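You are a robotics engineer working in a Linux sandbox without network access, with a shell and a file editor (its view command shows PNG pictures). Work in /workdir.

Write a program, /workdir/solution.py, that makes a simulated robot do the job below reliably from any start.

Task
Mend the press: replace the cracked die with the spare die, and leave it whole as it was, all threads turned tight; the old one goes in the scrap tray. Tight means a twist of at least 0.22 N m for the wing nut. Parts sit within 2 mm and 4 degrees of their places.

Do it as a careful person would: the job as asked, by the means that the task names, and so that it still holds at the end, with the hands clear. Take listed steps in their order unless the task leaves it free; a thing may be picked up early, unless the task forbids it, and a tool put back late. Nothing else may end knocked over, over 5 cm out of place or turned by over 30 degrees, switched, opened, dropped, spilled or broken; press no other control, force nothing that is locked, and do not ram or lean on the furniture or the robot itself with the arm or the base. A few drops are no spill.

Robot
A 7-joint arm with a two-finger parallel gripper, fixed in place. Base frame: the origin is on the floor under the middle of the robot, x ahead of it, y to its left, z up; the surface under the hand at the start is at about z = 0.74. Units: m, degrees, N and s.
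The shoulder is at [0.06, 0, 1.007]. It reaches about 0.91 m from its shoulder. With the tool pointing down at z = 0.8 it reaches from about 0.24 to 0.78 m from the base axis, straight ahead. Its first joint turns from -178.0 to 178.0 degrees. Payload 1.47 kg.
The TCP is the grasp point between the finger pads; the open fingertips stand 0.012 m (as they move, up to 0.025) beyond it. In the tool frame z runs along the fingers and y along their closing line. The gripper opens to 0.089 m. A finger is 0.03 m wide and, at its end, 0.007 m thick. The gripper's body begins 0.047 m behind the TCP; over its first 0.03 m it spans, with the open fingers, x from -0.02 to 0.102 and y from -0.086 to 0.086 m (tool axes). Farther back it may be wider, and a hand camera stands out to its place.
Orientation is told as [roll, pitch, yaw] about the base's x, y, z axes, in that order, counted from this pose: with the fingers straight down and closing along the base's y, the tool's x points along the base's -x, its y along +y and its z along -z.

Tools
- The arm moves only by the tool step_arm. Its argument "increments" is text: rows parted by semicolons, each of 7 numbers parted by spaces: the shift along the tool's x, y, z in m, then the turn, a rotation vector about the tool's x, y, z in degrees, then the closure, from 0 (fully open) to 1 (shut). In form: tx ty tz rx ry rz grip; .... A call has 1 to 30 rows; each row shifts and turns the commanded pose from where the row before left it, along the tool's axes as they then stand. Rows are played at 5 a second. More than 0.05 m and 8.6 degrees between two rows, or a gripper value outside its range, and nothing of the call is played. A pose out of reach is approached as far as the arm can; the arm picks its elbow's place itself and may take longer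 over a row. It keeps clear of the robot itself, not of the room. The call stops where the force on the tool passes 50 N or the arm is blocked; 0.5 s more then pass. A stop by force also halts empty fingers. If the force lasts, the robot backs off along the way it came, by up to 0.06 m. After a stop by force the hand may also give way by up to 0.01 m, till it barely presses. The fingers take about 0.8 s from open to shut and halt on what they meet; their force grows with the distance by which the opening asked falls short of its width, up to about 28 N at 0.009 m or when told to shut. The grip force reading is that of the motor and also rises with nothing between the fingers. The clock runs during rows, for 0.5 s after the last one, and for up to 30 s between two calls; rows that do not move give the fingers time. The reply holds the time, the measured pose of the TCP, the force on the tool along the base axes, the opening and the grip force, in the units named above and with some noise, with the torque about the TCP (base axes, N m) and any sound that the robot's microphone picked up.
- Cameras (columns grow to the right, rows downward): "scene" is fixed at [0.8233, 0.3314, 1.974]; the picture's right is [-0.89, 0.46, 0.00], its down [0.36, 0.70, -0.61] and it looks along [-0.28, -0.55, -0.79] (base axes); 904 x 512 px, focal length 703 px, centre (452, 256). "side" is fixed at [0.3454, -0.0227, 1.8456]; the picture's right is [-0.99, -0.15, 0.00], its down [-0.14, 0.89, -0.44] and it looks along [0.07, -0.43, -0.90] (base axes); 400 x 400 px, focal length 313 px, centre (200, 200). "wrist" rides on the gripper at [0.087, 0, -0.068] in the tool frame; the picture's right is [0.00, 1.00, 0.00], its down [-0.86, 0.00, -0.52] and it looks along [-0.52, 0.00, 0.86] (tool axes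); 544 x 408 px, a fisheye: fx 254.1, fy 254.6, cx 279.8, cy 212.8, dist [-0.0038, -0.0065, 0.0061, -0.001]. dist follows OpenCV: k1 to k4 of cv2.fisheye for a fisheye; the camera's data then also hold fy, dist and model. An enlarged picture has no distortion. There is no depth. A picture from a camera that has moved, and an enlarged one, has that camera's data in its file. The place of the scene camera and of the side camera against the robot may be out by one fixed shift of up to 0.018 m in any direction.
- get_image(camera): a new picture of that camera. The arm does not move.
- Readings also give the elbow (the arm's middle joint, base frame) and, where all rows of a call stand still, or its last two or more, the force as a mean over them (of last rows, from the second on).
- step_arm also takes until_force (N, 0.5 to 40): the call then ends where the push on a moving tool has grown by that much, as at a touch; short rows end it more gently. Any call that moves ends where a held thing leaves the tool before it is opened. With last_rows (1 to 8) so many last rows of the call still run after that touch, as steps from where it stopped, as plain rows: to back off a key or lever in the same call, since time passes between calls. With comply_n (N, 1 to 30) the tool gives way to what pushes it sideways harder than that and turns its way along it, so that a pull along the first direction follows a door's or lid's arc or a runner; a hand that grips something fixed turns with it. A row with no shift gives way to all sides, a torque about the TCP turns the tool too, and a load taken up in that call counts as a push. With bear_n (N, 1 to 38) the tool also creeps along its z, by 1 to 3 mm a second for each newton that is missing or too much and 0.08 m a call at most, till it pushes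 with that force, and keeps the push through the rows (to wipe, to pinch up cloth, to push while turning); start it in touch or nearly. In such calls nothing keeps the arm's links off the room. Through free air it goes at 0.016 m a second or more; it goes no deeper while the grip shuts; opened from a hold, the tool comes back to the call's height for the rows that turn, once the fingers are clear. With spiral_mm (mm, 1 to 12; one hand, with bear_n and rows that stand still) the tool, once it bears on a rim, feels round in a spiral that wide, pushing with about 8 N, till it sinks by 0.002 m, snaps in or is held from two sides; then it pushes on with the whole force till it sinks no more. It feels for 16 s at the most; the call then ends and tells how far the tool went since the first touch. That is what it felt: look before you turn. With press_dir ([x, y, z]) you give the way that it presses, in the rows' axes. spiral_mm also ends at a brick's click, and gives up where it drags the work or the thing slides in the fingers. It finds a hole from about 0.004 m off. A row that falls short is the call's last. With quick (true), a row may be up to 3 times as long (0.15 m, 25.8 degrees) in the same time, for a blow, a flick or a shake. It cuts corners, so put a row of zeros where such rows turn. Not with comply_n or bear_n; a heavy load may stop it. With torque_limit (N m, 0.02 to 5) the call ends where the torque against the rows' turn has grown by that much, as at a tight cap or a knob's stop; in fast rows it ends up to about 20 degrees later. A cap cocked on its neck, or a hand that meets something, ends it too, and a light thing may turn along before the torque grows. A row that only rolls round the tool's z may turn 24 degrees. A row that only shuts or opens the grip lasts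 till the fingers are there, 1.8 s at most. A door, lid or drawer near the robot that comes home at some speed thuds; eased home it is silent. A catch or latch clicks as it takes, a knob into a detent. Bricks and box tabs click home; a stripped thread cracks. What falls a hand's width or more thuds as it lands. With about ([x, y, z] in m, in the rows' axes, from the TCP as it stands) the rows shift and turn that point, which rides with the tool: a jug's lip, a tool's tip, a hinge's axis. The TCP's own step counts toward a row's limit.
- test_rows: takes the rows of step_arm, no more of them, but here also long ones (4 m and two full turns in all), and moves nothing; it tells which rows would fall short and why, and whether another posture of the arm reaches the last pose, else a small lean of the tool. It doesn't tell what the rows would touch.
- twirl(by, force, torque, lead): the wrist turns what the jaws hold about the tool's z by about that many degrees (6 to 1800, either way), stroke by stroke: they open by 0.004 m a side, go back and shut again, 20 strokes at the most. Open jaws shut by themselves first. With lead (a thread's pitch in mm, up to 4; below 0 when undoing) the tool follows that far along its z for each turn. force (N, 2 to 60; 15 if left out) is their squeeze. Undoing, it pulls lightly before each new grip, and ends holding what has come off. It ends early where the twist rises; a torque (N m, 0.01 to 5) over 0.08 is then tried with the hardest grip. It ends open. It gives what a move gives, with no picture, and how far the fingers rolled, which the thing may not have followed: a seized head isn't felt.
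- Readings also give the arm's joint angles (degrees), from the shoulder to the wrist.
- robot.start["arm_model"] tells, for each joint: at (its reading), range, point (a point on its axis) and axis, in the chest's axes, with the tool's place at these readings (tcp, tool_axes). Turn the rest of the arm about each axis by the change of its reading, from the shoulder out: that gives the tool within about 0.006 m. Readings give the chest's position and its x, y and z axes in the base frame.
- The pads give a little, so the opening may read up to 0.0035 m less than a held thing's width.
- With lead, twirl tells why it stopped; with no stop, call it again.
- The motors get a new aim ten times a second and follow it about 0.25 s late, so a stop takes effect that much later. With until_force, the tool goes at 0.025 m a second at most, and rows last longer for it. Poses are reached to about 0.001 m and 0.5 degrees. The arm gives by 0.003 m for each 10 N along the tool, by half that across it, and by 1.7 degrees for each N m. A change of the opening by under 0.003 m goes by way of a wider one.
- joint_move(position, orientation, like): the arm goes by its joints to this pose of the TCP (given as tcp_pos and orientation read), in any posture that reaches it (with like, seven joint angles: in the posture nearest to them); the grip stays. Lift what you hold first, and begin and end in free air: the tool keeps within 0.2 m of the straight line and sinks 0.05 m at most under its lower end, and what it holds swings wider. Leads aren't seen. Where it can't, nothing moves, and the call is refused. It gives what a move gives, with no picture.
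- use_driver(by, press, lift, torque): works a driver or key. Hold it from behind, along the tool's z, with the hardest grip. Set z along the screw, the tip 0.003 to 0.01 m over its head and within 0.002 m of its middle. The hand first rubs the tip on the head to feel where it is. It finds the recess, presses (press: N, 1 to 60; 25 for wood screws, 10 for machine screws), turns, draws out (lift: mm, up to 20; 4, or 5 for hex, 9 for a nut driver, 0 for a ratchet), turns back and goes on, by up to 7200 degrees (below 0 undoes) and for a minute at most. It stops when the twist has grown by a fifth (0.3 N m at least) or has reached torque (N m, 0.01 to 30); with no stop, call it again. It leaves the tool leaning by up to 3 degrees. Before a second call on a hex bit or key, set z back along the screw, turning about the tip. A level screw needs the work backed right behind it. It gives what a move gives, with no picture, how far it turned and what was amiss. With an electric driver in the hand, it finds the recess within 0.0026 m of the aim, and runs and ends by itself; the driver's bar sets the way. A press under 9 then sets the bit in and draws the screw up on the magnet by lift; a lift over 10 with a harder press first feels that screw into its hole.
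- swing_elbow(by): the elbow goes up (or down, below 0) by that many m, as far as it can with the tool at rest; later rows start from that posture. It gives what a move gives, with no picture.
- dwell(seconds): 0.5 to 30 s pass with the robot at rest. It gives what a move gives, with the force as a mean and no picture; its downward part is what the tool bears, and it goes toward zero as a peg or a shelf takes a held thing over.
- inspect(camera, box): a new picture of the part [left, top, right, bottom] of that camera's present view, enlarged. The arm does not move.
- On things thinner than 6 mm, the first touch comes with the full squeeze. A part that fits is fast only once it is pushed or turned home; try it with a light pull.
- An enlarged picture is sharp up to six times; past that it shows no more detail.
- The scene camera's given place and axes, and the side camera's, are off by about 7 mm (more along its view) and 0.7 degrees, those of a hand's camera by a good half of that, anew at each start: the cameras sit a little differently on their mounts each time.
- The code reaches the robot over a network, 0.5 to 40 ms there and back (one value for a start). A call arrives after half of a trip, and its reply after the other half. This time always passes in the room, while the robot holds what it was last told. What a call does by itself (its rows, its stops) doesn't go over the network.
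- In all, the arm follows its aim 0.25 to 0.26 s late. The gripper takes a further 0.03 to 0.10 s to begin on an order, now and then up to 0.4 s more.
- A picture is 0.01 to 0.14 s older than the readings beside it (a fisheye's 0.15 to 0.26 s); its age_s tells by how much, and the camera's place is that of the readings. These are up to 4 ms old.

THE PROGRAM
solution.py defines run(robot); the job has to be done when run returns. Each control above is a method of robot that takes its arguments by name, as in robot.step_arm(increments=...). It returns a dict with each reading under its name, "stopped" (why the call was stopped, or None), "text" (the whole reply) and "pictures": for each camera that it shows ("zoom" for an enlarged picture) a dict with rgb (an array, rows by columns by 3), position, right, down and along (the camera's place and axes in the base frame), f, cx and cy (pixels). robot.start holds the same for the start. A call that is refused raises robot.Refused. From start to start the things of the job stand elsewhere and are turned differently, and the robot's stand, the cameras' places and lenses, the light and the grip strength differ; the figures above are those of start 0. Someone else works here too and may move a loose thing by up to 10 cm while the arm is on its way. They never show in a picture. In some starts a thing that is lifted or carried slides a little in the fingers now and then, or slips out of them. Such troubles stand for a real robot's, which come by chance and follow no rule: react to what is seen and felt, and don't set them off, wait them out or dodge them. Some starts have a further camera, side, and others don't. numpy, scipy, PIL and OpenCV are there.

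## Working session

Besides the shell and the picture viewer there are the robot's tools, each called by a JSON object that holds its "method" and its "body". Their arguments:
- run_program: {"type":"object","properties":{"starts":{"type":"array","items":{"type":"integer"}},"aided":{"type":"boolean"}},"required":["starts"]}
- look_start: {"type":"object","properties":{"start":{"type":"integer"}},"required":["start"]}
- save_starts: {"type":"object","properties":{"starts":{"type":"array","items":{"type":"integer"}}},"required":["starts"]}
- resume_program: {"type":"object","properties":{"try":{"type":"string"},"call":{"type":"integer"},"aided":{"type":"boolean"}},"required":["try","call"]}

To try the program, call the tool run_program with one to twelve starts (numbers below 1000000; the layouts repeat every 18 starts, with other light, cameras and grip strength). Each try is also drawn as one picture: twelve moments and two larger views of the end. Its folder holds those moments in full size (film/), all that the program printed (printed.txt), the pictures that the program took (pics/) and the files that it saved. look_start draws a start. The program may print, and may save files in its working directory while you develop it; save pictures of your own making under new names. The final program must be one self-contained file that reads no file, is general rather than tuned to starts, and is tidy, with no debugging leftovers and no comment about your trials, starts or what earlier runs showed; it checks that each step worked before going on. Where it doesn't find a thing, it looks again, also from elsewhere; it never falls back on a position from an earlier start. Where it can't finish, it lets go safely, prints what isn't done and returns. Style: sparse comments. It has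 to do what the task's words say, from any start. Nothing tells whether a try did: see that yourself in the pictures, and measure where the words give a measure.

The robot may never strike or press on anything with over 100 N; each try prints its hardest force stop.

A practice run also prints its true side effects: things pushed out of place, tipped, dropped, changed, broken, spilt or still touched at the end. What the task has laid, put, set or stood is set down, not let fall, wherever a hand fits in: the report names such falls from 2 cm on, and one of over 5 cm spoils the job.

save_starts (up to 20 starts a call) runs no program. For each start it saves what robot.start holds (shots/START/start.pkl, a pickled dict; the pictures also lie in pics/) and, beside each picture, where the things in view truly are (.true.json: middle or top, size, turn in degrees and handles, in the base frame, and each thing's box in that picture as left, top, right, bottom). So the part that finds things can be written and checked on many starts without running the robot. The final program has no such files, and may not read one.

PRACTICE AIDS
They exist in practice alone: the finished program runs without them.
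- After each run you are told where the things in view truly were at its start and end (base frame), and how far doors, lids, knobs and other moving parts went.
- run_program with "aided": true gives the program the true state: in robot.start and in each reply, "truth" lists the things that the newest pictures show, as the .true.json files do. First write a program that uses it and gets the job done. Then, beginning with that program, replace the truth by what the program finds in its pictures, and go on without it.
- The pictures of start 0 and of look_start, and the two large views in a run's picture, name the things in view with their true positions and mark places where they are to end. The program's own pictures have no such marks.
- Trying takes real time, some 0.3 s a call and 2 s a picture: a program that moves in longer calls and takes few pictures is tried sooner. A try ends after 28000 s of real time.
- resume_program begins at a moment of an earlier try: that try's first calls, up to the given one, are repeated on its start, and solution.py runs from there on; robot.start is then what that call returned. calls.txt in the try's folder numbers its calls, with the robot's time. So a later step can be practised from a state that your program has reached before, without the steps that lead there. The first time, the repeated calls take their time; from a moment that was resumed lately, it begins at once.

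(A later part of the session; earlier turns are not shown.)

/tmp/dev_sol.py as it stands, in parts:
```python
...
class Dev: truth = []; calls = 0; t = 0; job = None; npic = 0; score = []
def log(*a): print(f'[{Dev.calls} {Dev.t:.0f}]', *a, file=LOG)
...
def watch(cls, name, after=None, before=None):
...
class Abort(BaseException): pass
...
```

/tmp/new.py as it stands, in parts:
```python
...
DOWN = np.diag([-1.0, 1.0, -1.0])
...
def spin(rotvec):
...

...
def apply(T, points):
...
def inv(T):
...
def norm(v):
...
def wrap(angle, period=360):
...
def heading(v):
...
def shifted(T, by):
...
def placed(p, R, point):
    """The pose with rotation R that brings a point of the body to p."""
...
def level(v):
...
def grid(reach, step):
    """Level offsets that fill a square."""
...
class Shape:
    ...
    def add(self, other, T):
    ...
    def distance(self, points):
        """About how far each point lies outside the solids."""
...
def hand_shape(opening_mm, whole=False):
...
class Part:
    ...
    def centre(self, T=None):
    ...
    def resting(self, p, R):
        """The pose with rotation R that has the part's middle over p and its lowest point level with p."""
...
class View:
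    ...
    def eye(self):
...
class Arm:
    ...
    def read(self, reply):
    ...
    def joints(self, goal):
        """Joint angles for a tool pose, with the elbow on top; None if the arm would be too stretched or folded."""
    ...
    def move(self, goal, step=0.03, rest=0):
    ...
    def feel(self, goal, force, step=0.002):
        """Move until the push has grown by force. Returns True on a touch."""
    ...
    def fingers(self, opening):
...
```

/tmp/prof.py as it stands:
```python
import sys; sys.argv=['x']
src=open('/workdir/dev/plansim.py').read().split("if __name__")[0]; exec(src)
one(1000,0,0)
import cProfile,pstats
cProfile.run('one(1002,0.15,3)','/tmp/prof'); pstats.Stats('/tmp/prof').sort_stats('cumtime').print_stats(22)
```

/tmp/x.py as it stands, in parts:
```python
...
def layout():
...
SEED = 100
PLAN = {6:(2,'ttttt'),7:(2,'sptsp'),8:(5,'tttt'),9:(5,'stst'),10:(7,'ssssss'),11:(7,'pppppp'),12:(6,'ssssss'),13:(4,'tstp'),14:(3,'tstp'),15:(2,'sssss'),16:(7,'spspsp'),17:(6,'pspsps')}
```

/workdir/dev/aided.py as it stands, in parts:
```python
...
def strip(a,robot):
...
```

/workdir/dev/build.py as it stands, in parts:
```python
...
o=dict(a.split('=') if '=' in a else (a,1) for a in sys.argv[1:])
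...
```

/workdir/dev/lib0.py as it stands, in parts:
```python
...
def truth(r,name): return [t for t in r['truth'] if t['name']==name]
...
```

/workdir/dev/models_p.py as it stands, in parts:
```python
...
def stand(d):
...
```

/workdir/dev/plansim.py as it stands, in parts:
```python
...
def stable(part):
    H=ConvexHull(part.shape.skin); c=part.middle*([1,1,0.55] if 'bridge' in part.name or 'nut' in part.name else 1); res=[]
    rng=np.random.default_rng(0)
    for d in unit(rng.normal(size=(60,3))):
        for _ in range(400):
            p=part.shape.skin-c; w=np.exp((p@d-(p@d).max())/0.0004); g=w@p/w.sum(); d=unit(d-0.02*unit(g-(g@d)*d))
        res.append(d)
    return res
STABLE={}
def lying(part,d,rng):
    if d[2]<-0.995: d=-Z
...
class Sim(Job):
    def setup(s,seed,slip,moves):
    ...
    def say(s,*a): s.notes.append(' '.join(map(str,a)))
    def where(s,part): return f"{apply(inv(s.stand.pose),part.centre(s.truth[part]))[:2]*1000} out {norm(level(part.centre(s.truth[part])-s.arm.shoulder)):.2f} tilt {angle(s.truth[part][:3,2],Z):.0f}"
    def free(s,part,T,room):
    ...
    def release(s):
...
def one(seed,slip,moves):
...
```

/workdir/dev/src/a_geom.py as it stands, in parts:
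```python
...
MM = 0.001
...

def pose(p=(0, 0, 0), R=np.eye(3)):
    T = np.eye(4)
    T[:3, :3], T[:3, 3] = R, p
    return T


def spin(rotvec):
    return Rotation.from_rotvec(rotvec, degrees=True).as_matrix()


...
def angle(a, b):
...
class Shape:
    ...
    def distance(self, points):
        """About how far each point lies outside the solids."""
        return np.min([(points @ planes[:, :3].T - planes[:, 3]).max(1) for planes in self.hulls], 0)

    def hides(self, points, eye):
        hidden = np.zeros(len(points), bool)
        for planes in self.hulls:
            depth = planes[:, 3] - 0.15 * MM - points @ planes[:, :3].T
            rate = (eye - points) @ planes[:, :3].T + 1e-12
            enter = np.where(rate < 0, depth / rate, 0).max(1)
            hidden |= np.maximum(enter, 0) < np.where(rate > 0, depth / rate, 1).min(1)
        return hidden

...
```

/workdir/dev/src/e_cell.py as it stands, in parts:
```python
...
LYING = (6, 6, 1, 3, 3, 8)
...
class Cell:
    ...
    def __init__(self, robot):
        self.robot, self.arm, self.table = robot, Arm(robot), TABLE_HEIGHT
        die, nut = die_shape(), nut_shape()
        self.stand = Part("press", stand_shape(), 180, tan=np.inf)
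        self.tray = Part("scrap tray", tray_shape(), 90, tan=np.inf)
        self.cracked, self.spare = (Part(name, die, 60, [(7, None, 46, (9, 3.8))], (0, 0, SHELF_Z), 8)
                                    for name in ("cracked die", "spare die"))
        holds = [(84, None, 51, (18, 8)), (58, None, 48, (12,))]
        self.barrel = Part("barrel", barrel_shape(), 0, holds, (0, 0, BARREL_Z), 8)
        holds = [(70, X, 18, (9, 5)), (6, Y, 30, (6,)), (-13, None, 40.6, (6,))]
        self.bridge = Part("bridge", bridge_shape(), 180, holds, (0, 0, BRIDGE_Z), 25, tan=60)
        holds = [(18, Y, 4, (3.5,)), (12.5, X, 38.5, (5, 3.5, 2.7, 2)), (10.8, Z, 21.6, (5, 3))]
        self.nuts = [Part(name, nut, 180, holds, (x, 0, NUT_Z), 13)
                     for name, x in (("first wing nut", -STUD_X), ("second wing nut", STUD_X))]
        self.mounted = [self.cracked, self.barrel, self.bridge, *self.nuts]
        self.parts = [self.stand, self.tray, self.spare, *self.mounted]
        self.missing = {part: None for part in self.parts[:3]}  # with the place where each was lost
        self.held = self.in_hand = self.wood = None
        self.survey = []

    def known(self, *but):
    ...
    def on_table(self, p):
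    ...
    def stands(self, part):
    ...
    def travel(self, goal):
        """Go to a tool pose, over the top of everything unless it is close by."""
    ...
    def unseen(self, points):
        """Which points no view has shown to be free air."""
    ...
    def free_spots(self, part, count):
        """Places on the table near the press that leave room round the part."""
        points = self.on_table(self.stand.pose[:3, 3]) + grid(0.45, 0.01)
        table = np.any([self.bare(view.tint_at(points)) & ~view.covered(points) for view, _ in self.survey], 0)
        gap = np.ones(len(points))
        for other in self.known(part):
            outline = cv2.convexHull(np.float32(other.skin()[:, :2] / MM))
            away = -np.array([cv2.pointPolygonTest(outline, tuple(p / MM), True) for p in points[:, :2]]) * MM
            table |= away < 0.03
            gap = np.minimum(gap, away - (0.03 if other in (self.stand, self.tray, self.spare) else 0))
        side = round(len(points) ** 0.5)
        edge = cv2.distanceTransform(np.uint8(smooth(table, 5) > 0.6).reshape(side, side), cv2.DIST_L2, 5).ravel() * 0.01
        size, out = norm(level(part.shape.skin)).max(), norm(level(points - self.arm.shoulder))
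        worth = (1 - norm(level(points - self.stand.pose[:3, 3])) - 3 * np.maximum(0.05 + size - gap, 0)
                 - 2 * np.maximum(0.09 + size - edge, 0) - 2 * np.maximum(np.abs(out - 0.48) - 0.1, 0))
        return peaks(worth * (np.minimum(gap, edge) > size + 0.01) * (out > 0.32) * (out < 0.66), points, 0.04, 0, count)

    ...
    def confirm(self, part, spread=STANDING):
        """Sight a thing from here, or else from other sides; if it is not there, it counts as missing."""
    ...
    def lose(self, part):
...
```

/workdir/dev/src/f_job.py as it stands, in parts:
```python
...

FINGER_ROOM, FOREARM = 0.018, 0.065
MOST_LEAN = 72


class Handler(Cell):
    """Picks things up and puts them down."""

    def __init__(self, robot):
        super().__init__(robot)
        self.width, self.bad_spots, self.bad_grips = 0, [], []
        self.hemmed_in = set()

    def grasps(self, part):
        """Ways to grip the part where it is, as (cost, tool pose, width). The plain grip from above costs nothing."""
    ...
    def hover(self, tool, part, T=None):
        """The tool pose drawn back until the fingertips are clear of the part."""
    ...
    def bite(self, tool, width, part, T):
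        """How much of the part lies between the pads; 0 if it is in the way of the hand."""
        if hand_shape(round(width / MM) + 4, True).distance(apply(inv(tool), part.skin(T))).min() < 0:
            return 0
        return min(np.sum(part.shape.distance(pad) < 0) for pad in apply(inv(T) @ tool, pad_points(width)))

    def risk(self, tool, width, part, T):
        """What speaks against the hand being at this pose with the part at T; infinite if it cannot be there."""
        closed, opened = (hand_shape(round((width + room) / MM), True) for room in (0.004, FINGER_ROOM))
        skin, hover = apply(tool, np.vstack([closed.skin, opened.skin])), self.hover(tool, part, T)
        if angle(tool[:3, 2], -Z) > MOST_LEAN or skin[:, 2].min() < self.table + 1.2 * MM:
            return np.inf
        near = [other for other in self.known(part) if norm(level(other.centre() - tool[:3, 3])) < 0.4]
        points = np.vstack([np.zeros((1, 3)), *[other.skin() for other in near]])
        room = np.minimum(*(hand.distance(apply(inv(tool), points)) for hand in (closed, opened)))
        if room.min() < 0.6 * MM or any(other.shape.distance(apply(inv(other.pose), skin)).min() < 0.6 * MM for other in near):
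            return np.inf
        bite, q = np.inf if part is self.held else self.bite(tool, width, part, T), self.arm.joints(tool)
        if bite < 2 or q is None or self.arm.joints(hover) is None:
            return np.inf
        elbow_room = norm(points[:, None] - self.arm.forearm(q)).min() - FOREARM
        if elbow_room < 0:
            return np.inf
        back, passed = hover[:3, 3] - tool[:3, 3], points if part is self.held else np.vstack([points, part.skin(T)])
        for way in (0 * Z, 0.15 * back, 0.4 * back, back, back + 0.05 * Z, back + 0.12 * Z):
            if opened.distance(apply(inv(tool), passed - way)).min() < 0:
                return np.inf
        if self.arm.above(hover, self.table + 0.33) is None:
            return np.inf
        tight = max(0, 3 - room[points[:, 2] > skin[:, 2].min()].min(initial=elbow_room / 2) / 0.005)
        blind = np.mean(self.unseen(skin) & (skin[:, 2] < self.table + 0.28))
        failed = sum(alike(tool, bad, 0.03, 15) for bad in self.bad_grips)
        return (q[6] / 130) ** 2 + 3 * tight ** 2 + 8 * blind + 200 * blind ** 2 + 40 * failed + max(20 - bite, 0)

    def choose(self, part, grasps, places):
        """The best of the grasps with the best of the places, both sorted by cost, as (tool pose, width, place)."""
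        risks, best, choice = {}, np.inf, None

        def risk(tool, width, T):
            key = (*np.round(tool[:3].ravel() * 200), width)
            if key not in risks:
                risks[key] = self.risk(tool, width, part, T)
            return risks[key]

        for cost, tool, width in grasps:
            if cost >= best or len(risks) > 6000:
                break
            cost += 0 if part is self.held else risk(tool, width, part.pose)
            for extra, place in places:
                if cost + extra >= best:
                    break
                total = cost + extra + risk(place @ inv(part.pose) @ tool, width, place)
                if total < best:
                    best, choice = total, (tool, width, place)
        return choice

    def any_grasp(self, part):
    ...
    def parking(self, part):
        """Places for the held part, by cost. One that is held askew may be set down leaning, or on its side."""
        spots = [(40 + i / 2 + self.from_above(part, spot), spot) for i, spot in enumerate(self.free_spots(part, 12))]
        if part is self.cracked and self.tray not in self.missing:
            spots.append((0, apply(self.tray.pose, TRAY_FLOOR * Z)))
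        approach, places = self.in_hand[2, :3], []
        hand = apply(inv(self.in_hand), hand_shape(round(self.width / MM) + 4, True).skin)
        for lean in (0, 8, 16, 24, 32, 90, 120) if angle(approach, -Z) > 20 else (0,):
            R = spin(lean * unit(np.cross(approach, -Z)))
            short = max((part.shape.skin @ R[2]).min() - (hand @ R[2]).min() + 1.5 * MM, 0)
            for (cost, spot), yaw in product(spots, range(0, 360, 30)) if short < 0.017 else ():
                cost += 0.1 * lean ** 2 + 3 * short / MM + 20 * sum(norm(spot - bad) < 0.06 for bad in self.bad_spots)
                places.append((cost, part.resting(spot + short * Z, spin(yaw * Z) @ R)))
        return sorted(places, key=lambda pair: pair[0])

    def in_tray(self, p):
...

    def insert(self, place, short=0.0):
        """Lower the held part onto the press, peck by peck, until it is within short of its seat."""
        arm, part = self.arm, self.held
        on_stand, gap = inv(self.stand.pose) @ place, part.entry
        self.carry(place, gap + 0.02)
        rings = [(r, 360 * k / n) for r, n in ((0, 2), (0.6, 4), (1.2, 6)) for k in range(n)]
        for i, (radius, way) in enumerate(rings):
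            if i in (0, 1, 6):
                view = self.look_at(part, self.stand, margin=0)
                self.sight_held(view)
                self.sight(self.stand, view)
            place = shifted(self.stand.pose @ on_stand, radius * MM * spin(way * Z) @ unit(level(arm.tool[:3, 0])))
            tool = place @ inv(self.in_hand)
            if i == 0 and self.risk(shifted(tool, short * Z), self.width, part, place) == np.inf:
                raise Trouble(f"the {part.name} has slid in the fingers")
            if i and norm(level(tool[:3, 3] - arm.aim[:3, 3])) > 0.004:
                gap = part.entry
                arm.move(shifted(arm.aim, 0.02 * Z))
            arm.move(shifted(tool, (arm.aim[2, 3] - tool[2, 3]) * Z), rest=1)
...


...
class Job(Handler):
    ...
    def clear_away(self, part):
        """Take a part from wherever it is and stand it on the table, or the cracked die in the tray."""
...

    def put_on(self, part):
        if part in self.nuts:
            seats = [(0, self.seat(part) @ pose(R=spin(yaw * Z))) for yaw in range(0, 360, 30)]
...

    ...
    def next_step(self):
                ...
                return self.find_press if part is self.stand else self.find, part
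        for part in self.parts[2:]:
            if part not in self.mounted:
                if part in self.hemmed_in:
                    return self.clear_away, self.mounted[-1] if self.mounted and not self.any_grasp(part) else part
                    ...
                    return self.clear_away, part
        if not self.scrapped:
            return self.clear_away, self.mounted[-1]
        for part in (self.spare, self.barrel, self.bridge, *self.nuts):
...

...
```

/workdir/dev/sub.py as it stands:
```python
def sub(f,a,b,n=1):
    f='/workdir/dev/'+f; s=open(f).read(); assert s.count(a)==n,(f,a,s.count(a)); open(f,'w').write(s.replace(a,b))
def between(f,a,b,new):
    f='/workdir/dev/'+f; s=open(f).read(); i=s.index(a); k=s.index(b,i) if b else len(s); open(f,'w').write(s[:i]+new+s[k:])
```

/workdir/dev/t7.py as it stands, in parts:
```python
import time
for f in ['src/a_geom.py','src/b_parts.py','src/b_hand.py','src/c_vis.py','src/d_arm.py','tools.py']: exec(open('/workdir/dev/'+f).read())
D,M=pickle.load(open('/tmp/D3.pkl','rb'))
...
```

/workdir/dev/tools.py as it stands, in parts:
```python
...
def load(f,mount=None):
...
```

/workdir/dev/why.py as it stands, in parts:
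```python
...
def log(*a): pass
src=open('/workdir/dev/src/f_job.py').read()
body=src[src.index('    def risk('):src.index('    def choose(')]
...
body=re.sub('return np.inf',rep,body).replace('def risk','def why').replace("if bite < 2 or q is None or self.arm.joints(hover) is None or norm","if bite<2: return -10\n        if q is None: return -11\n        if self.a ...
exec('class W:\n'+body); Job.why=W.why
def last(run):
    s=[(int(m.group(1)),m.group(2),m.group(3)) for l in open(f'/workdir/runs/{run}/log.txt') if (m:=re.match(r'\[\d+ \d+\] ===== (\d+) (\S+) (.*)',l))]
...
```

```bash
cd /workdir/dev; cat > /tmp/e.py <<'EOF'
exec(open('/workdir/dev/sub.py').read())
f='src/a_geom.py'
sub(f,"return Rotation.from_rotvec(rotvec, degrees=True).as_matrix()","return cv2.Rodrigues(np.radians(rotvec))[0]")
sub(f,"(points @ planes[:, :3].T - planes[:, 3]).max(1) for planes","(planes[:, :3] @ points.T - planes[:, 3:]).max(0) for planes")
sub(f,'''            depth = planes[:, 3] - 0.15 * MM - points @ planes[:, :3].T
            rate = (eye - points) @ planes[:, :3].T + 1e-12
            enter = np.where(rate < 0, depth / rate, 0).max(1)
            hidden |= np.maximum(enter, 0) < np.where(rate > 0, depth / rate, 1).min(1)
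''','''            depth = planes[:, 3:] - 0.15 * MM - planes[:, :3] @ points.T
            rate = planes[:, :3] @ (eye - points).T + 1e-12
            enter = np.where(rate < 0, depth / rate, 0).max(0)
            hidden |= np.maximum(enter, 0) < np.where(rate > 0, depth / rate, 1).min(0)
''')
sub(f,"def pose(p=(0, 0, 0), R=np.eye(3)):\n    T = np.eye(4)","def pose(p=(0, 0, 0), R=np.eye(3)):\n    T = np.identity(4)") if 0 else None
EOF
python3 /tmp/e.py; python3 /tmp/prof.py | cut -c1-140 | tail -24; cat > /tmp/d.py <<'EOF'
import sys; sys.argv=['x']
src=open('/workdir/dev/plansim.py').read().split("if __name__")[0]; exec(src)
np.set_printoptions(precision=2)
for n,mk in (('nut',lambda j:j.nuts[0]),('die',lambda j:j.spare),('barrel',lambda j:j.barrel),('bridge',lambda j:j.bridge)):
    j=Job(Rb); p=mk(j); D=stable(p); print(n,Counter((round(angle(d,-Z)/3)*3,round(abs(d[0]),1) if n in('nut','bridge') else 0) for d in D).most_common())
j,u,t=one(1004,0.15,3); print(u,t); print(j.in_hand, j.truth[j.held] if j.held else None)
EOF
python3 /tmp/d.py
```

```text
        1    0.000    0.000   45.512   45.512 {built-in method builtins.exec}
        1    0.001    0.001   45.512   45.512 <string>:1(<module>)
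        1    0.000    0.000   45.511   45.511 <string>:113(one)
        1    0.000    0.000   45.467   45.467 /tmp/plan_7575.py:1453(work)
       28    0.003    0.000   45.464    1.624 <string>:106(attempt)
     2597    0.745    0.000   40.587    0.016 /tmp/plan_7575.py:1060(risk)
       18    0.010    0.001   36.115    2.006 <string>:76(grip)
       18    0.004    0.000   36.103    2.006 /tmp/plan_7575.py:1121(grip)
       25    0.017    0.001   34.953    1.398 /tmp/plan_7575.py:1088(choose)
     3982    0.035    0.000   34.904    0.009 /tmp/plan_7575.py:1092(risk)
       11    0.000    0.000   34.269    3.115 /tmp/plan_7575.py:1381(put_on)
     6871    1.748    0.000   27.020    0.004 /tmp/plan_7575.py:553(joints)
     1372    0.035    0.000   21.033    0.015 /tmp/plan_7575.py:573(above)
    75345    2.923    0.000   11.358    0.000 /tmp/plan_7575.py:544(chain)
        5    0.000    0.000   11.064    2.213 /tmp/plan_7575.py:1369(clear_away)
        6    0.001    0.000    9.123    1.520 /tmp/plan_7575.py:1200(set_down)
    24668    6.204    0.000    8.153    0.000 /tmp/plan_7575.py:164(distance)
    74308    1.915    0.000    7.168    0.000 /tmp/plan_7575.py:27(rotvec)
        6    0.009    0.002    6.737    1.123 /tmp/plan_7575.py:1182(parking)
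       72    0.001    0.000    5.610    0.078 /tmp/plan_7575.py:1175(from_above)
      504    0.004    0.000    5.605    0.011 /tmp/plan_7575.py:1180(<genexpr>)


nut [((99, np.float64(0.0)), 40), ((0, np.float64(0.0)), 19), ((96, np.float64(0.0)), 1)]
die [((0, 0), 38), ((180, 0), 22)]
barrel [((93, 0), 27), ((90, 0), 24), ((0, 0), 7), ((180, 0), 2)]
bridge [((135, np.float64(0.7)), 26), ((66, np.float64(0.1)), 21), ((0, np.float64(0.0)), 13)]
['the second wing nut is not on the press', 'the first wing nut is not tight'] 26.649951219558716
[[-1.   -0.    0.    0.  ]
 [ 0.   -0.17  0.99 -0.01]
 [-0.    0.99  0.17  0.02]
 [ 0.    0.    0.    1.  ]] [[-0.02 -0.17  0.99  0.3 ]
 [-1.    0.   -0.01 -0.39]
 [ 0.   -0.99 -0.17  0.75]
 [ 0.    0.    0.    1.  ]]
```

```bash
cd /workdir/dev; cat > /tmp/e.py <<'EOF'
exec(open('/workdir/dev/sub.py').read())
f='src/f_job.py'
sub(f,'''        closed, opened = (hand_shape(round((width + room) / MM), True) for room in (0.004, FINGER_ROOM))
''','''        closed, opened = hands(width)
''')
sub(f,'''        hand = apply(inv(self.in_hand), hand_shape(round(self.width / MM) + 4, True).skin)
''','''        hand = apply(inv(self.in_hand), np.vstack([shape.skin for shape in hands(self.width)]))
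''')
sub(f,'''hand_shape(round(width / MM) + 4, True).distance''','''hands(width)[0].distance''')
sub(f,'''MOST_LEAN = 72

''','''MOST_LEAN = 72


def hands(width):
    """The hand round a thing of this width: nearly closed, and opened."""
    return [hand_shape(round((width + room) / MM), True) for room in (0.004, FINGER_ROOM)]

''')
sub('plansim.py',"        res.append(d)\n","""        res.append(d)
    if 'nut' in part.name: res=[spin(124*X)@-Z]*6+[spin(99*X)@-Z]*2+[-Z]
    if 'die' in part.name: res+=[spin(90*X)@-Z]*15
""")
EOF
python3 /tmp/e.py; cd ..; (python3 dev/plansim.py 1000 90 0.15 3 > /tmp/pa.txt 2>&1 &) ; python3 dev/plansim.py 2000 90 0.15 3 > /tmp/pb.txt 2>&1; echo done
```

```text
Still running in the background as job /tmp/bash_jobs.1000/e02e45ed1598 (pid 7594).
```

```bash
cat /tmp/pa.txt /tmp/pb.txt | wc -l; cat /tmp/pa.txt /tmp/pb.txt | awk '$3=="FAIL" || $4>=19+3*$6+4'
```

```text
94
1005 15 ok 27 22s 1
1012 4 FAIL 19 21s 1
1021 13 FAIL 17 10s 2
1025 17 FAIL 16 20s 2
1046 2 FAIL 33 29s 3
2032 16 FAIL 16 10s 1
2033 17 FAIL 17 55s 2
```

```bash
cd /tmp/plan; for s in 1005 1012 1021 1025 1046 2032 2033; do echo "## $s"; python3 - $s <<'EOF'
import sys
L=open(f'/tmp/plan/{sys.argv[1]}.txt').read().split('\n')
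i=max(k for k,l in enumerate(L) if 'SLIP' in l or 'HELPER' in l)
s=' | '.join(l.strip().replace('clear_away','CA').replace('TROUBLE','T').replace(' wing nut','N').replace('is not where it should be','lost') for l in L[i-1:i+16]); print(s[:620])
EOF
done
```

```text
## 1005
CA firstN | SLIP firstN [240. -24.] out 0.61 tilt 124 | T slipped | find firstN | CA firstN | grip lean 20 askew 104 w 38 | released at tilt 90 [ 91. 163.] out 0.42 tilt 0 | CA bridge | CA secondN | grip lean 20 askew 20 w 4 | put_on bridge | put_on firstN | put_on secondN | tighten secondN | tighten firstN | 
## 1012
put_on spare die | SLIP spare die [-19.  96.] out 0.45 tilt 180 | T slipped | find spare die | CA spare die | T the spare die lost | find spare die | CA spare die | T the spare die lost | find spare die | CA spare die | T the spare die lost | find spare die | CA spare die | T the spare die lost | find spare die | CA spare die
## 1021
CA bridge | SLIP bridge [101. 103.] out 0.44 tilt 0 | T slipped | find bridge | CA barrel | CA cracked die | CA firstN | T the firstN lost | find firstN | CA firstN | T the firstN lost | find firstN | CA firstN | T the firstN lost | find firstN | CA firstN | T the firstN lost
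## 1025
grip lean 50 askew 40 w 46 | SLIP cracked die [-42.  92.] out 0.55 tilt 0 | T slipped | find cracked die | CA cracked die | T the cracked die lost | find cracked die | CA cracked die | T the cracked die lost | find cracked die | CA cracked die | T the cracked die lost | find cracked die | the cracked die is not in the scrap tray | the spare die is not on the press | the barrel is not on the press | the bridge is not on the press
## 1046
put_on firstN | SLIP firstN [-32.  99.] out 0.44 tilt 99 | T slipped | find firstN | CA firstN | T the firstN lost | find firstN | CA bridge | CA barrel | CA spare die | CA firstN | T the firstN lost | find firstN | CA firstN | T the firstN lost | find firstN | CA firstN
## 2032
CA firstN | SLIP firstN [-38. -82.] out 0.62 tilt 99 | T slipped | find firstN | CA firstN | T the firstN lost | find firstN | CA bridge | CA barrel | CA cracked die | CA firstN | T the firstN lost | find firstN | CA firstN | T the firstN lost | find firstN | CA firstN
## 2033
CA cracked die | SLIP cracked die [-62. -87.] out 0.72 tilt 0 | T slipped | find cracked die | CA cracked die | T the cracked die lost | find cracked die | CA cracked die | T the cracked die lost | find cracked die | CA cracked die | T the cracked die lost | find cracked die | CA cracked die | T the cracked die lost | find cracked die | CA cracked die
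```

```bash
cd /workdir; cat > dev/planwhy.py <<'EOF'
# planwhy.py slip moves seeds...
import sys,re; args=sys.argv[1:]; sys.argv=['x']
exec(open('/workdir/dev/plansim.py').read().split("if __name__")[0])
src=open('/workdir/dev/src/f_job.py').read()
body=src[src.index('    def risk('):src.index('    def choose(')]
body=body.replace("if bite < 2 or q is None or self.arm.joints(hover) is None:","if bite<2: return 'bite'\n        if q is None: return 'ik'\n        if self.arm.joints(hover) is None:")
names=iter(['table/lean','hand','ikhover','forearm','path','above'])
body=re.sub('return np.inf',lambda m:f"return '{next(names)}'",body).replace('def risk','def why')
exec('class W:\n'+body); Job.why=W.why
for seed in map(int,args[2:]):
    j,u,t=one(seed,float(args[0]),int(args[1]))
    if not u: print(seed,'ok'); continue
    for p in list(j.hemmed_in):
        j.missing.clear(); p.pose=j.truth[p]; S=inv(j.stand.pose)
        print(seed,p.name,j.where(p),'axis',(S[:3,:3]@p.pose[:3,2]*100),'shoulder',apply(S,j.arm.shoulder)[:2]*1000,'near',[(o.name,apply(S,o.centre())[:2]*1000) for o in j.parts[1:] if o is not p and o not in j.mounted and norm(level(o.centre()-p.centre()))<0.16],[o.name[:3] for o in j.mounted])
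        for k in range(2):
            w=[j.why(t,wd,p,p.pose) for c,t,wd in j.grasps(p)]
            print('   ',dict(Counter(x if isinstance(x,str) else 'OK' for x in w)))
            j.missing.update({x:None for x in j.parts[1:] if x is not p and x not in j.mounted})
EOF
python3 dev/planwhy.py 0.15 3 1012 1021 1025 1046 2032 2033
```

```text
1012 spare die [-19.  96.] out 0.45 tilt 180 axis [  -0.   -0. -100.] shoulder [ 97. 533.] near [('barrel', array([ 28., 127.])), ('first wing nut', array([-92., 163.])), ('second wing nut', array([ -7., 163.]))] []
    {'table/lean': 3600, 'hand': 719, 'ik': 1}
    {'table/lean': 3600, 'hand': 484, 'OK': 186, 'ik': 37, 'ikhover': 9, 'above': 3, 'forearm': 1}
1021 first wing nut [-134.    2.] out 0.55 tilt 124 axis [ -9. -82. -56.] shoulder [ -0. 532.] near [('scrap tray', array([-220.,    6.])), ('cracked die', array([-220.,    6.])), ('barrel', array([-56., 142.]))] []
    {'table/lean': 490, 'hand': 92}
    {'table/lean': 490, 'hand': 89, 'ik': 3}
1025 cracked die [-42.  92.] out 0.55 tilt 0 axis [  0.   0. 100.] shoulder [197. 582.] near [('spare die', array([ 92., 163.])), ('barrel', array([  0., 127.])), ('bridge', array([-141.,  184.])), ('second wing nut', array([-35., 163.]))] []
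    {'hand': 2252, 'ik': 3, 'table/lean': 2064, 'forearm': 1}
    {'hand': 1512, 'ik': 58, 'OK': 658, 'forearm': 15, 'above': 8, 'table/lean': 2064, 'ikhover': 5}
1046 first wing nut [-32.  99.] out 0.44 tilt 99 axis [ -6. -99. -16.] shoulder [ 47. 533.] near [('barrel', array([ 14., 127.])), ('bridge', array([-135.,  191.])), ('second wing nut', array([-36., 163.]))] []
    {'table/lean': 578, 'hand': 142}
    {'table/lean': 578, 'hand': 68, 'OK': 22, 'bite': 4, 'ik': 37, 'ikhover': 8, 'above': 3}
2032 first wing nut [-38. -82.] out 0.62 tilt 99 axis [ 86. -49. -16.] shoulder [ -1. 532.] near [] []
    {'table/lean': 578, 'hand': 130, 'forearm': 4, 'bite': 8}
    {'table/lean': 578, 'hand': 130, 'forearm': 4, 'bite': 8}
2033 cracked die [-62. -87.] out 0.72 tilt 0 axis [  0.   0. 100.] shoulder [197. 582.] near [] []
    {'hand': 1573, 'ik': 631, 'forearm': 52, 'table/lean': 2064}
    {'hand': 1569, 'ik': 635, 'forearm': 52, 'table/lean': 2064}
```

```bash
cd /workdir/dev; pkill -f plansim; cat /tmp/pa.txt /tmp/pb.txt | wc -l; cat /tmp/pa.txt /tmp/pb.txt | awk '$3=="FAIL"{printf $1" "}'; echo; cat > /tmp/e.py <<'EOF'
exec(open('/workdir/dev/sub.py').read())
f='src/f_job.py'
sub(f,'''FINGER_ROOM, FOREARM = 0.018, 0.065
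''','''FINGER_ROOM, FOREARM, SWEEP = 0.018, 0.065, 0.08
''')
sub(f,'''        self.hemmed_in = set()
''','')
sub('src/e_cell.py','''        self.survey = []
''','''        self.survey, self.hemmed_in = [], set()
''')
sub('src/e_cell.py','''            gap = np.minimum(gap, away - (0.03 if other in (self.stand, self.tray, self.spare) else 0))
''','''            gap = np.minimum(gap, away - 0.03 * (other in (self.stand, self.tray, self.spare)) - 0.07 * (other in self.hemmed_in))
''')
sub(f,'''        bite, q = np.inf if part is self.held else self.bite(tool, width, part, T), self.arm.joints(tool)
''','''        bite, q = self.bite(tool, width, part, T) if width and not self.held else np.inf, self.arm.joints(tool)
''')
sub(f,'''    def insert(self, place, short=0.0):
''','''    def sweeps(self, part):
        """Ways to push a low-lying part into the open with the closed fingers, as (cost, tool pose, shift)."""
        skin, others, steps = part.skin(), self.others(part), np.linspace(0, 1, 5)
        for way in range(0, 360, 15) if skin[:, 2].min() < self.table + 0.012 else ():
            along = spin(way * Z) @ X
            path = [shifted(part.pose, step * SWEEP * along) for step in steps]
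            gaps = [min(0.08, *(shape.distance(apply(inv(at), part.skin(T))).min() for shape, at in others)) for T in path]
            blind = self.unseen(self.on_table(part.centre(path[-1])) + grid(0.05, 0.01)).mean()
            if min(gaps) < min(gaps[0], 0.003) - MM or gaps[-1] < gaps[0] + 0.015 or blind > 0.2:
                continue
            behind = level(part.centre()) + ((skin - part.centre()) @ along).min() * along + skin[:, 2].min() * Z
            for yaw, tilt in product(range(0, 360, 45), range(-40, 41, 20)):
                R = spin((way + yaw) * Z) @ DOWN @ spin(tilt * Y)
                hand = hands(0)[1].skin @ R.T
                tips = hand[hand[:, 2] < hand[:, 2].min() + min(np.ptp(skin[:, 2]), 0.03)]
                front = level(tips.mean(0)) + ((tips - tips.mean(0)) @ along).max() * along + tips[:, 2].min() * Z
                tool = pose(behind - front + 0.003 * (Z - along), R)
                risk = max(self.risk(T @ inv(part.pose) @ tool, 0, part, T) for T in path[::2])
                if risk < np.inf:
                    yield risk + (tilt / 6) ** 2 + yaw % 90 - gaps[-1] / MM, tool, (SWEEP + 0.008) * along

    def sweep(self, part, tool, shift):
        arm = self.arm
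        arm.fingers(0)
        self.travel(self.hover(tool, part))
        self.confirm(part, LYING)
        if not arm.feel(tool, 4, 0.005):
            arm.feel(shifted(tool, shift), 6, 0.005)
        self.missing[part] = part.centre() + level(arm.tool[:3, 3] - tool[:3, 3])
        arm.move(self.hover(shifted(arm.aim, -0.04 * shift), part), 0.015)

    def insert(self, place, short=0.0):
''')
sub(f,'''    def put_on(self, part):
''','''    def make_room(self, part):
        """Get at a part that could not be gripped: sweep it clear, or take away what stands next to it."""
        if self.any_grasp(part):
            return self.clear_away(part)
        if way := min(self.sweeps(part), key=lambda way: way[0], default=None):
            return self.sweep(part, *way[1:])
        gaps = {other: norm(level(other.centre() - part.centre())) - other.radius for other in self.parts[2:]
                if other not in (part, *self.mounted, *self.hemmed_in) and not self.in_tray(other.centre())}
        in_the_way = [other for other in sorted(gaps, key=gaps.get) if gaps[other] < 0.09] + self.mounted[-1:]
        if not in_the_way:
            self.lose(part)
        self.clear_away(in_the_way[0])

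    def put_on(self, part):
''')
between(f,'''        for part in self.parts[2:]:
            if part not in self.mounted:
                if part in self.hemmed_in:''','''        if not self.scrapped:
''','''        if self.hemmed_in:
            return self.make_room, self.hemmed_in[-1]
        for part in self.parts[2:]:
            if part not in self.mounted and not (self.scrapped if part is self.cracked else self.stands(part)):
                return self.clear_away, part
''')
EOF
grep -n "hemmed_in" src/*.py hooks.py
```

```text
119
1012 1021 1025 1046 1059 2032 2033 2055 
src/f_job.py:19:        self.hemmed_in = set()
src/f_job.py:122:                self.hemmed_in.add(part)
src/f_job.py:139:        self.hemmed_in.discard(part)
src/f_job.py:417:                if part in self.hemmed_in:
hooks.py:74:    d['hemmed'] = [j.parts.index(p) for p in j.hemmed_in]
hooks.py:81:    j.hemmed_in = {j.parts[i] for i in d.get('hemmed', [])}
```

```bash
cd /workdir/dev; python3 - <<'EOF'
s=open('/tmp/e.py').read()
s=s.replace("self.survey, self.hemmed_in = [], set()","self.survey, self.hemmed_in = [], None").replace("(other in self.hemmed_in))","(other is self.hemmed_in))").replace("(part, *self.mounted, *self.hemmed_in)","(part, *self.mounted)").replace("self.hemmed_in[-1]","self.hemmed_in")
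s+='''
sub(f,"                self.hemmed_in.add(part)\\n","                self.hemmed_in = None if part in self.mounted else part\\n")
sub(f,"        self.hemmed_in.discard(part)\\n","        if part is self.hemmed_in:\\n            self.hemmed_in = None\\n")
sub('hooks.py',"[j.parts.index(p) for p in j.hemmed_in]","j.hemmed_in and j.parts.index(j.hemmed_in)")
sub('hooks.py',"{j.parts[i] for i in d.get('hemmed', [])}","j.parts[d['hemmed']] if isinstance(d.get('hemmed'), int) else None")
sub('planwhy.py',"list(j.hemmed_in)","[j.hemmed_in]*bool(j.hemmed_in)")
sub('plansim.py',"    def insert(s,*a)","""    def sweep(s,part,tool,shift):
        Job.sweep(s,part,tool,shift); T=s.truth[part]; s.truth[part]=placed(part.centre(T)+shift*0.85,spin(s.rng.uniform(-30,30)*Z)@T[:3,:3],part.middle)
        s.say(f'  swept lean {angle(tool[:3,2],-Z):.0f}',s.where(part))
    def insert(s,*a)""")
'''
exec(s)
EOF
cat > pshow.py <<'EOF'
import sys
for s in sys.argv[1:]:
    L=open(f'/tmp/plan/{s}.txt').read().split('\n')
    k=[k for k,l in enumerate(L) if 'make_room' in l or 'no room' in l]
    i=max(j for j,l in enumerate(L[:k[0] if k else None]) if 'SLIP' in l or 'HELPER' in l)
    t=' | '.join(l.strip().replace('clear_away','CA').replace('TROUBLE','T').replace(' wing nut','N').replace('is not where it should be','lost') for l in L[i:i+22] if not l.startswith('find') and 'slipped' not in l); print('##',s,t[:520])
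EOF
cd ..; (for s in 1012 1021 1025 1046; do python3 dev/plansim.py $s 1 0.15 3; done > /tmp/pa.txt 2>&1 &) ; for s in 1059 2032 2033 2055; do python3 dev/plansim.py $s 1 0.15 3; done; sleep 20; cat /tmp/pa.txt; python3 dev/pshow.py 1012 1021 1025 1046 1059 2032 2033 2055
```

```text
1059 15 ok 35 23s 6
2032 16 FAIL 18 57s 1
2033 17 FAIL 21 84s 2
2055 3 ok 27 24s 2
1012 4 ok 26 24s 1
1021 13 FAIL 17 9s 2
1025 17 ok 26 22s 2
1046 2 ok 32 21s 3
## 1012 SLIP spare die [-19.  96.] out 0.45 tilt 180 | CA spare die | T the spare die lost | make_room spare die | make_room spare die | grip lean 40 askew 140 w 46 | released at tilt 90 [ 63. 149.] out 0.39 tilt 90 | T the spare die lost | CA spare die | grip lean 45 askew 50 w 46 | released at tilt 8 [ 63. 149.] out 0.39 tilt 0 | put_on spare die | put_on barrel | put_on bridge | HELPER bridge [163.  78.] out 0.46 tilt 0 | T the bridge lost | put_on bridge
## 1021 SLIP firstN [-134.    2.] out 0.55 tilt 124 | CA firstN | T the firstN lost | make_room firstN | SLIP bridge [101. 103.] out 0.44 tilt 0 | make_room firstN | make_room firstN | make_room firstN | T the firstN lost | make_room firstN | T the firstN lost | make_room firstN | T the firstN lost | make_room firstN
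## 1025 SLIP cracked die [-42.  92.] out 0.55 tilt 0 | CA cracked die | T the cracked die lost | make_room cracked die | HELPER barrel [ 19. 203.] out 0.42 tilt 0 | T the barrel lost | make_room cracked die | put_on spare die | HELPER spare die [172. 196.] out 0.39 tilt 0 | T the spare die lost | put_on spare die | put_on barrel | put_on bridge | HELPER bridge [-122.  143.] out 0.54 tilt 0 | T the bridge lost | put_on bridge
## 1046 SLIP firstN [-32.  99.] out 0.44 tilt 99 | CA firstN | T the firstN lost | make_room firstN | swept lean 20 [ 41. 118.] out 0.41 tilt 99 | make_room firstN | grip lean 0 askew 99 w 22 | released at tilt 90 [ 42. 156.] out 0.38 tilt 99 | T the firstN lost | CA firstN | grip lean 20 askew 79 w 38 | released at tilt 16 [ 42. 156.] out 0.38 tilt 0 | put_on firstN | put_on secondN | HELPER secondN [ 23. 231.] out 0.30 tilt 0 | T the secondN lost
## 1059 SLIP firstN [ 37. 106.] out 0.49 tilt 124 | CA firstN | T the firstN lost | make_room firstN | swept lean 0 [-28. 143.] out 0.47 tilt 124 | make_room firstN | grip lean 60 askew 64 w 38 | SLIP firstN [ 21. 179.] out 0.42 tilt 0 | put_on firstN | put_on secondN | HELPER secondN [ 78. 218.] out 0.37 tilt 0 | T the secondN lost | put_on secondN | SLIP secondN [ 65. 211.] out 0.38 tilt 124
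## 2032 SLIP firstN [-38. -82.] out 0.62 tilt 99 | CA firstN | T the firstN lost | make_room firstN | make_room firstN | make_room firstN | make_room firstN | T the firstN lost | make_room firstN | T the firstN lost | make_room firstN | T the firstN lost | make_room firstN | T the firstN lost | make_room firstN
## 2033 SLIP cracked die [-62. -87.] out 0.72 tilt 0 | CA cracked die | T the cracked die lost | make_room cracked die | T the cracked die lost | make_room cracked die | T the cracked die lost | make_room cracked die | T the cracked die lost | make_room cracked die | T the cracked die lost | make_room cracked die | T the cracked die lost | make_room cracked die
## 2055 SLIP secondN [-23.  82.] out 0.56 tilt 124 | CA secondN | T the secondN lost | make_room secondN | swept lean 20 [ 49. 101.] out 0.53 tilt 124 | make_room secondN | grip lean 60 askew 64 w 38 | released at tilt 24 [ -7. 163.] out 0.47 tilt 0 | put_on secondN | tighten secondN | tighten firstN | 
```

```bash
cd /workdir; cat > /tmp/d.py <<'EOF'
import sys; sys.argv=['x','0','0']
exec(open('/workdir/dev/planwhy.py').read())
for seed in (1021,2032,2033):
    j,u,t=one(seed,0.15,3); p=j.hemmed_in; j.missing.clear(); p.pose=j.truth[p]; pickle.dump(dict(poses=[x.pose for x in j.parts],h=j.parts.index(p),m=[j.parts.index(x) for x in j.mounted]),open(f'/tmp/case{seed}.pkl','wb'))
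EOF
python3 /tmp/d.py; cat > /tmp/d2.py <<'EOF'
import sys; sys.argv=['x','0','0']
exec(open('/workdir/dev/planwhy.py').read())
for seed in (1021,2032,2033):
    j=Sim(Rb); j.setup(seed,0,0); d=pickle.load(open(f'/tmp/case{seed}.pkl','rb'))
    for x,T in zip(j.parts,d['poses']): x.pose=j.truth[x]=T
    j.mounted=[j.parts[i] for i in d['m']]; part=j.parts[d['h']]; print(seed,j.where(part))
    C=Counter(); last=[None]
    def risk(tool,w,p,T):
        r=j.why(tool,w,p,T); C[r if isinstance(r,str) else 'ok']+=1; return np.inf if isinstance(r,str) else r
    j.risk=risk
    W=list(j.sweeps(part)); print(len(W),dict(C))
    others=j.others(part)
    for way in range(0,360,15):
        along=spin(way*Z)@X; path=[shifted(part.pose,s*SWEEP*along) for s in np.linspace(0,1,5)]
        gaps=[min(0.08,*(shape.distance(apply(inv(at),part.skin(T))).min() for shape,at in others)) for T in path]
        if min(gaps)>0: print('  ',round(wrap(way-heading(j.stand.pose[:3,0]))),np.array(gaps)*1000,j.unseen(j.on_table(part.centre(path[-1]))+grid(0.05,0.01)).mean().round(2),end=';')
    print()
EOF
python3 /tmp/d2.py
```

```text
1021 [-134.    2.] out 0.55 tilt 124
0 {}
   75 [ 6. 11.  9.  3.  8.] 0.0;   90 [6. 6. 6. 6. 9.] 0.0;   -90 [ 6.  6.  6.  6. 16.] 0.0;   -75 [ 6. 11.  9.  4.  8.] 0.0;
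2032 [-38. -82.] out 0.62 tilt 99
0 {'hand': 941, 'forearm': 57, 'ok': 178, 'ikhover': 34, 'ik': 110}
   -45 [ 4. 18. 32. 47. 61.] 0.0;   -30 [ 4. 14. 24. 34. 44.] 0.0;   -15 [ 4.  9. 14. 20. 25.] 0.0;   0 [4. 4. 4. 4. 4.] 0.0;   180 [4. 4. 4. 4. 8.] 0.0;   -165 [ 4.  9. 14. 19. 24.] 0.0;   -150 [ 4. 14. 24. 34. 44.] 0.0;   -135 [ 4. 18. 32. 46. 60.] 0.0;   -120 [ 4. 21. 39. 56. 73.] 0.0;   -105 [ 4. 23. 43. 62. 80.] 0.0;   -90 [ 4. 24. 44. 64. 80.] 0.0;   -75 [ 4. 23. 43. 62. 80.] 0.0;   -60 [ 4. 21. 39. 56. 73.] 0.0;
2033 [-62. -87.] out 0.72 tilt 0
0 {'hand': 869, 'forearm': 47, 'ikhover': 14, 'ik': 371, 'ok': 19}
   -45 [ 5. 19. 33. 47. 61.] 0.0;   -30 [ 5. 15. 25. 35. 45.] 0.0;   -15 [ 5. 10. 15. 20. 25.] 0.0;   0 [5. 5. 5. 5. 5.] 0.0;   165 [5. 1. 1. 5. 2.] 0.0;   180 [ 5.  5.  5. 14. 13.] 0.0;   -165 [ 5. 10. 15. 20. 30.] 0.0;   -150 [ 5. 15. 25. 34. 44.] 0.0;   -135 [ 5. 19. 33. 47. 61.] 0.0;   -120 [ 5. 22. 39. 56. 74.] 0.0;   -105 [ 5. 24. 43. 62. 80.] 0.0;   -90 [ 5. 25. 45. 65. 80.] 0.0;   -75 [ 5. 24. 43. 63. 80.] 0.0;   -60 [ 5. 22. 39. 57. 74.] 0.0;
```

```bash
cd /workdir/dev; python3 - <<'EOF'
exec(open('/workdir/dev/sub.py').read())
f='src/f_job.py'
sub(f,"FINGER_ROOM, FOREARM, SWEEP = 0.018, 0.065, 0.08","FINGER_ROOM, FOREARM = 0.018, 0.065")
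sub(f,'''        skin, others, steps = part.skin(), self.others(part), np.linspace(0, 1, 5)
        for way in range(0, 360, 15) if skin[:, 2].min() < self.table + 0.012 else ():
''','''        skin, others = part.skin(), self.others(part)
        for way, length in product(range(0, 360, 15), (0.06, 0.13)) if skin[:, 2].min() < self.table + 0.012 else ():
''')
sub(f,"step * SWEEP * along) for step in steps]","by * along) for by in np.linspace(0, length, 7)]")
sub(f,"for T in path[::2])","for T in path[::3])")
sub(f,"yield risk + (tilt / 6) ** 2 + yaw % 90 - gaps[-1] / MM, tool, (SWEEP + 0.008) * along","yield risk + (tilt / 6) ** 2 + yaw % 90 + (0.3 * length - gaps[-1]) / MM, tool, (length + 0.008) * along")
EOF
cd ..; (for s in 1021 1046 1059; do python3 dev/plansim.py $s 1 0.15 3; done > /tmp/pa.txt 2>&1 &) ; for s in 2032 2033; do python3 dev/plansim.py $s 1 0.15 3; done; cat /tmp/pa.txt; python3 dev/pshow.py 1021 1046 1059 2032 2033
```

```text
2032 16 FAIL 18 145s 1
2033 17 FAIL 21 136s 2
1021 13 ok 24 20s 1
1046 2 ok 32 27s 3
1059 15 ok 35 33s 6
## 1021 SLIP firstN [-134.    2.] out 0.55 tilt 124 | CA firstN | T the firstN lost | make_room firstN | swept lean 20 [-133.  120.] out 0.43 tilt 124 | make_room firstN | HELPER firstN [-163.  156.] out 0.41 tilt 124 | T the firstN lost | make_room firstN | grip lean 30 askew 94 w 38 | released at tilt 24 [ 78. 162.] out 0.38 tilt 0 | CA bridge | CA barrel | CA cracked die | put_on spare die | put_on barrel | HELPER barrel [-59. 197.] out 0.34 tilt 0
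## 1046 SLIP firstN [-32.  99.] out 0.44 tilt 99 | CA firstN | T the firstN lost | make_room firstN | swept lean 20 [ 24. 114.] out 0.42 tilt 99 | make_room firstN | grip lean 0 askew 99 w 22 | released at tilt 90 [ 42. 156.] out 0.38 tilt 99 | T the firstN lost | CA firstN | grip lean 20 askew 79 w 38 | released at tilt 16 [ 42. 156.] out 0.38 tilt 0 | put_on firstN | put_on secondN | HELPER secondN [ 23. 231.] out 0.30 tilt 0 | T the secondN lost
## 1059 SLIP firstN [ 37. 106.] out 0.49 tilt 124 | CA firstN | T the firstN lost | make_room firstN | swept lean 0 [-19. 121.] out 0.49 tilt 124 | make_room firstN | grip lean 60 askew 64 w 38 | SLIP firstN [-23.  89.] out 0.52 tilt 0 | put_on firstN | grip lean 10 askew 10 w 4 | SLIP firstN [-25.  92.] out 0.52 tilt 124 | CA firstN | grip lean 60 askew 64 w 38 | SLIP firstN [137.  20.] out 0.56 tilt 0
## 2032 SLIP firstN [-38. -82.] out 0.62 tilt 99 | CA firstN | T the firstN lost | make_room firstN | make_room firstN | make_room firstN | make_room firstN | T the firstN lost | make_room firstN | T the firstN lost | make_room firstN | T the firstN lost | make_room firstN | T the firstN lost | make_room firstN
## 2033 SLIP cracked die [-62. -87.] out 0.72 tilt 0 | CA cracked die | T the cracked die lost | make_room cracked die | T the cracked die lost | make_room cracked die | T the cracked die lost | make_room cracked die | T the cracked die lost | make_room cracked die | T the cracked die lost | make_room cracked die | T the cracked die lost | make_room cracked die
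```

```bash
cd /workdir/dev; python3 - <<'EOF'
exec(open('/workdir/dev/sub.py').read())
f='src/f_job.py'
sub(f,"behind - front + 0.003 * (Z - along)","behind - front + 0.009 * Z - 0.003 * along")
sub(f,"hand[:, 2].min() + min(np.ptp(skin[:, 2]), 0.03)]","hand[:, 2].min() + min(np.ptp(skin[:, 2]) - 0.008, 0.03)]")
EOF
cd ..; (for s in 2032 ; do python3 dev/plansim.py $s 1 0.15 3; done > /tmp/pa.txt 2>&1 &) ; for s in 2033; do python3 dev/plansim.py $s 1 0.15 3; done; cat /tmp/pa.txt; python3 dev/pshow.py 2032 2033
```

```text
2033 17 FAIL 21 164s 2
2032 16 ok 27 66s 2
## 2032 SLIP firstN [-38. -82.] out 0.62 tilt 99 | CA firstN | T the firstN lost | make_room firstN | make_room firstN | swept lean 20 [-94. -96.] out 0.64 tilt 99 | make_room firstN | HELPER firstN [-117. -163.] out 0.70 tilt 99 | T the firstN lost | make_room firstN | grip lean 0 askew 99 w 38 | released at tilt 32 [ -7. 134.] out 0.40 tilt 0 | CA barrel | CA cracked die | put_on spare die | HELPER spare die [257. 223.] out 0.40 tilt 0 | T the spare die lost
## 2033 SLIP cracked die [-62. -87.] out 0.72 tilt 0 | CA cracked die | T the cracked die lost | make_room cracked die | T the cracked die lost | make_room cracked die | T the cracked die lost | make_room cracked die | T the cracked die lost | make_room cracked die | T the cracked die lost | make_room cracked die | T the cracked die lost | make_room cracked die
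```

```bash
cd /workdir; (nice python3 dev/plansim.py 3000 200 0.15 3 > /tmp/pa.txt 2>&1 &); grep -h ' sight press' runs/02[5-9]_*/log.txt runs/032*/log.txt | awk '{print $5}' | sort | uniq -c; grep -h ' sight press' runs/02[89]_*/log.txt runs/032*/log.txt | sed 's/.*s) \[//' | awk '{print int($1*20)/20}' | sort -n | uniq -c | tr '\n' ' '; cat dev/layouts.py | head -20; cat > dev/x_sweep.py <<'EOF'
# park a part tight against the stand, then force make_room (dev only). PLAN: layout -> (part index, tilt)
Dev.stage = 0
_set_down = Handler.set_down
def set_down(self):
    arm, part = self.arm, self.held
    if Dev.stage != 1: return _set_down(self)
    rng, tilt = Dev.rng, Dev.tilt; Dev.stage = 2
    for _ in range(600):
        R = spin(rng.uniform(0, 360) * Z) @ spin(tilt * X)
        q = rng.uniform(-1, 1, 3) * [0.14, 0.11, 0]
        T = part.resting(apply(self.stand.pose, q) + (0.03 if tilt else 0.002) * Z, R); tool = T @ inv(self.in_hand)
        low = part.resting(apply(self.stand.pose, q), R)
        gap = self.stand.shape.distance(apply(inv(self.stand.pose), part.skin(low))).min()
        if 0.002 < gap < 0.014 + _ * 0.00003 and self.risk(tool, self.width, part, T) < np.inf: break
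    self.travel(shifted(tool, 0.06 * Z)); arm.move(tool, 0.01); log('DROP', 'w', part.name, q * 1000, gap)
    self.release(); self.missing[part] = part.centre(low); self.hemmed_in = part
Handler.set_down = set_down
_any = Handler.any_grasp
def any_grasp(self, part):
    if Dev.stage == 2: Dev.stage = 3; log('ANY', bool(_any(self, part))); return None
    return _any(self, part)
Handler.any_grasp = any_grasp
watch(Handler, 'sweep', lambda s, r, p, t, sh: (p.name, 'lean', round(angle(t[:3, 2], -Z)), sh * 1000, s.missing[p] * 1000))
_next2 = _next
def _next(self):
    s = _next2(self)
    if Dev.stage == 0 and Dev.step == 3:
        n = layout(); i, Dev.tilt = PLAN[n]; Dev.target, Dev.rng, Dev.stage = self.parts[i], np.random.default_rng(n + SEED), 1
        return self.clear_away, Dev.target
    if Dev.stage == 1 and not self.missing: return self.clear_away, Dev.target
    if Dev.stage == 3 and not self.held and not self.missing and not self.hemmed_in and self.stands(Dev.target): raise Abort('plan done')
    return s
LIMIT = 900
EOF
(cat dev/layouts.py dev/x_sweep.py; echo "SEED=1; PLAN={n:[(2,0),(7,68),(7,68),(7,0)][n%4] for n in range(18)}") > /tmp/x.py; python3 dev/build.py extra=/tmp/x.py
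```

```text
      1 False
    154 True
      1 0.45       3 0.55      12 0.6      19 0.65      19 0.7      29 0.75       4 0.8 
LAYOUTS = {0: [0.519, -0.54], 1: [0.618, -0.457], 2: [0.487, -0.262], 3: [0.467, -0.307], 4: [0.51, -0.311], 5: [0.692, -0.288], 6: [0.493, -0.294], 7: [0.442, 0.239], 8: [0.403, -0.351], 9: [0.432, -0.158], 10: [0.663, -0.32], 11: [0.534, -0.37], 12: [0.626, -0.361], 13: [0.582, -0.272], 14: [0.517, -0.319], 15: [0.165, -0.377], 16: [0.438, -0.119], 17: [0.282, -0.371]}
def layout():
    t = [x for x in Dev.truth if x['name'] == 'spare die'][0]
    return min(LAYOUTS, key=lambda n: norm(np.array(LAYOUTS[n]) - t['centre'][:2]))
```

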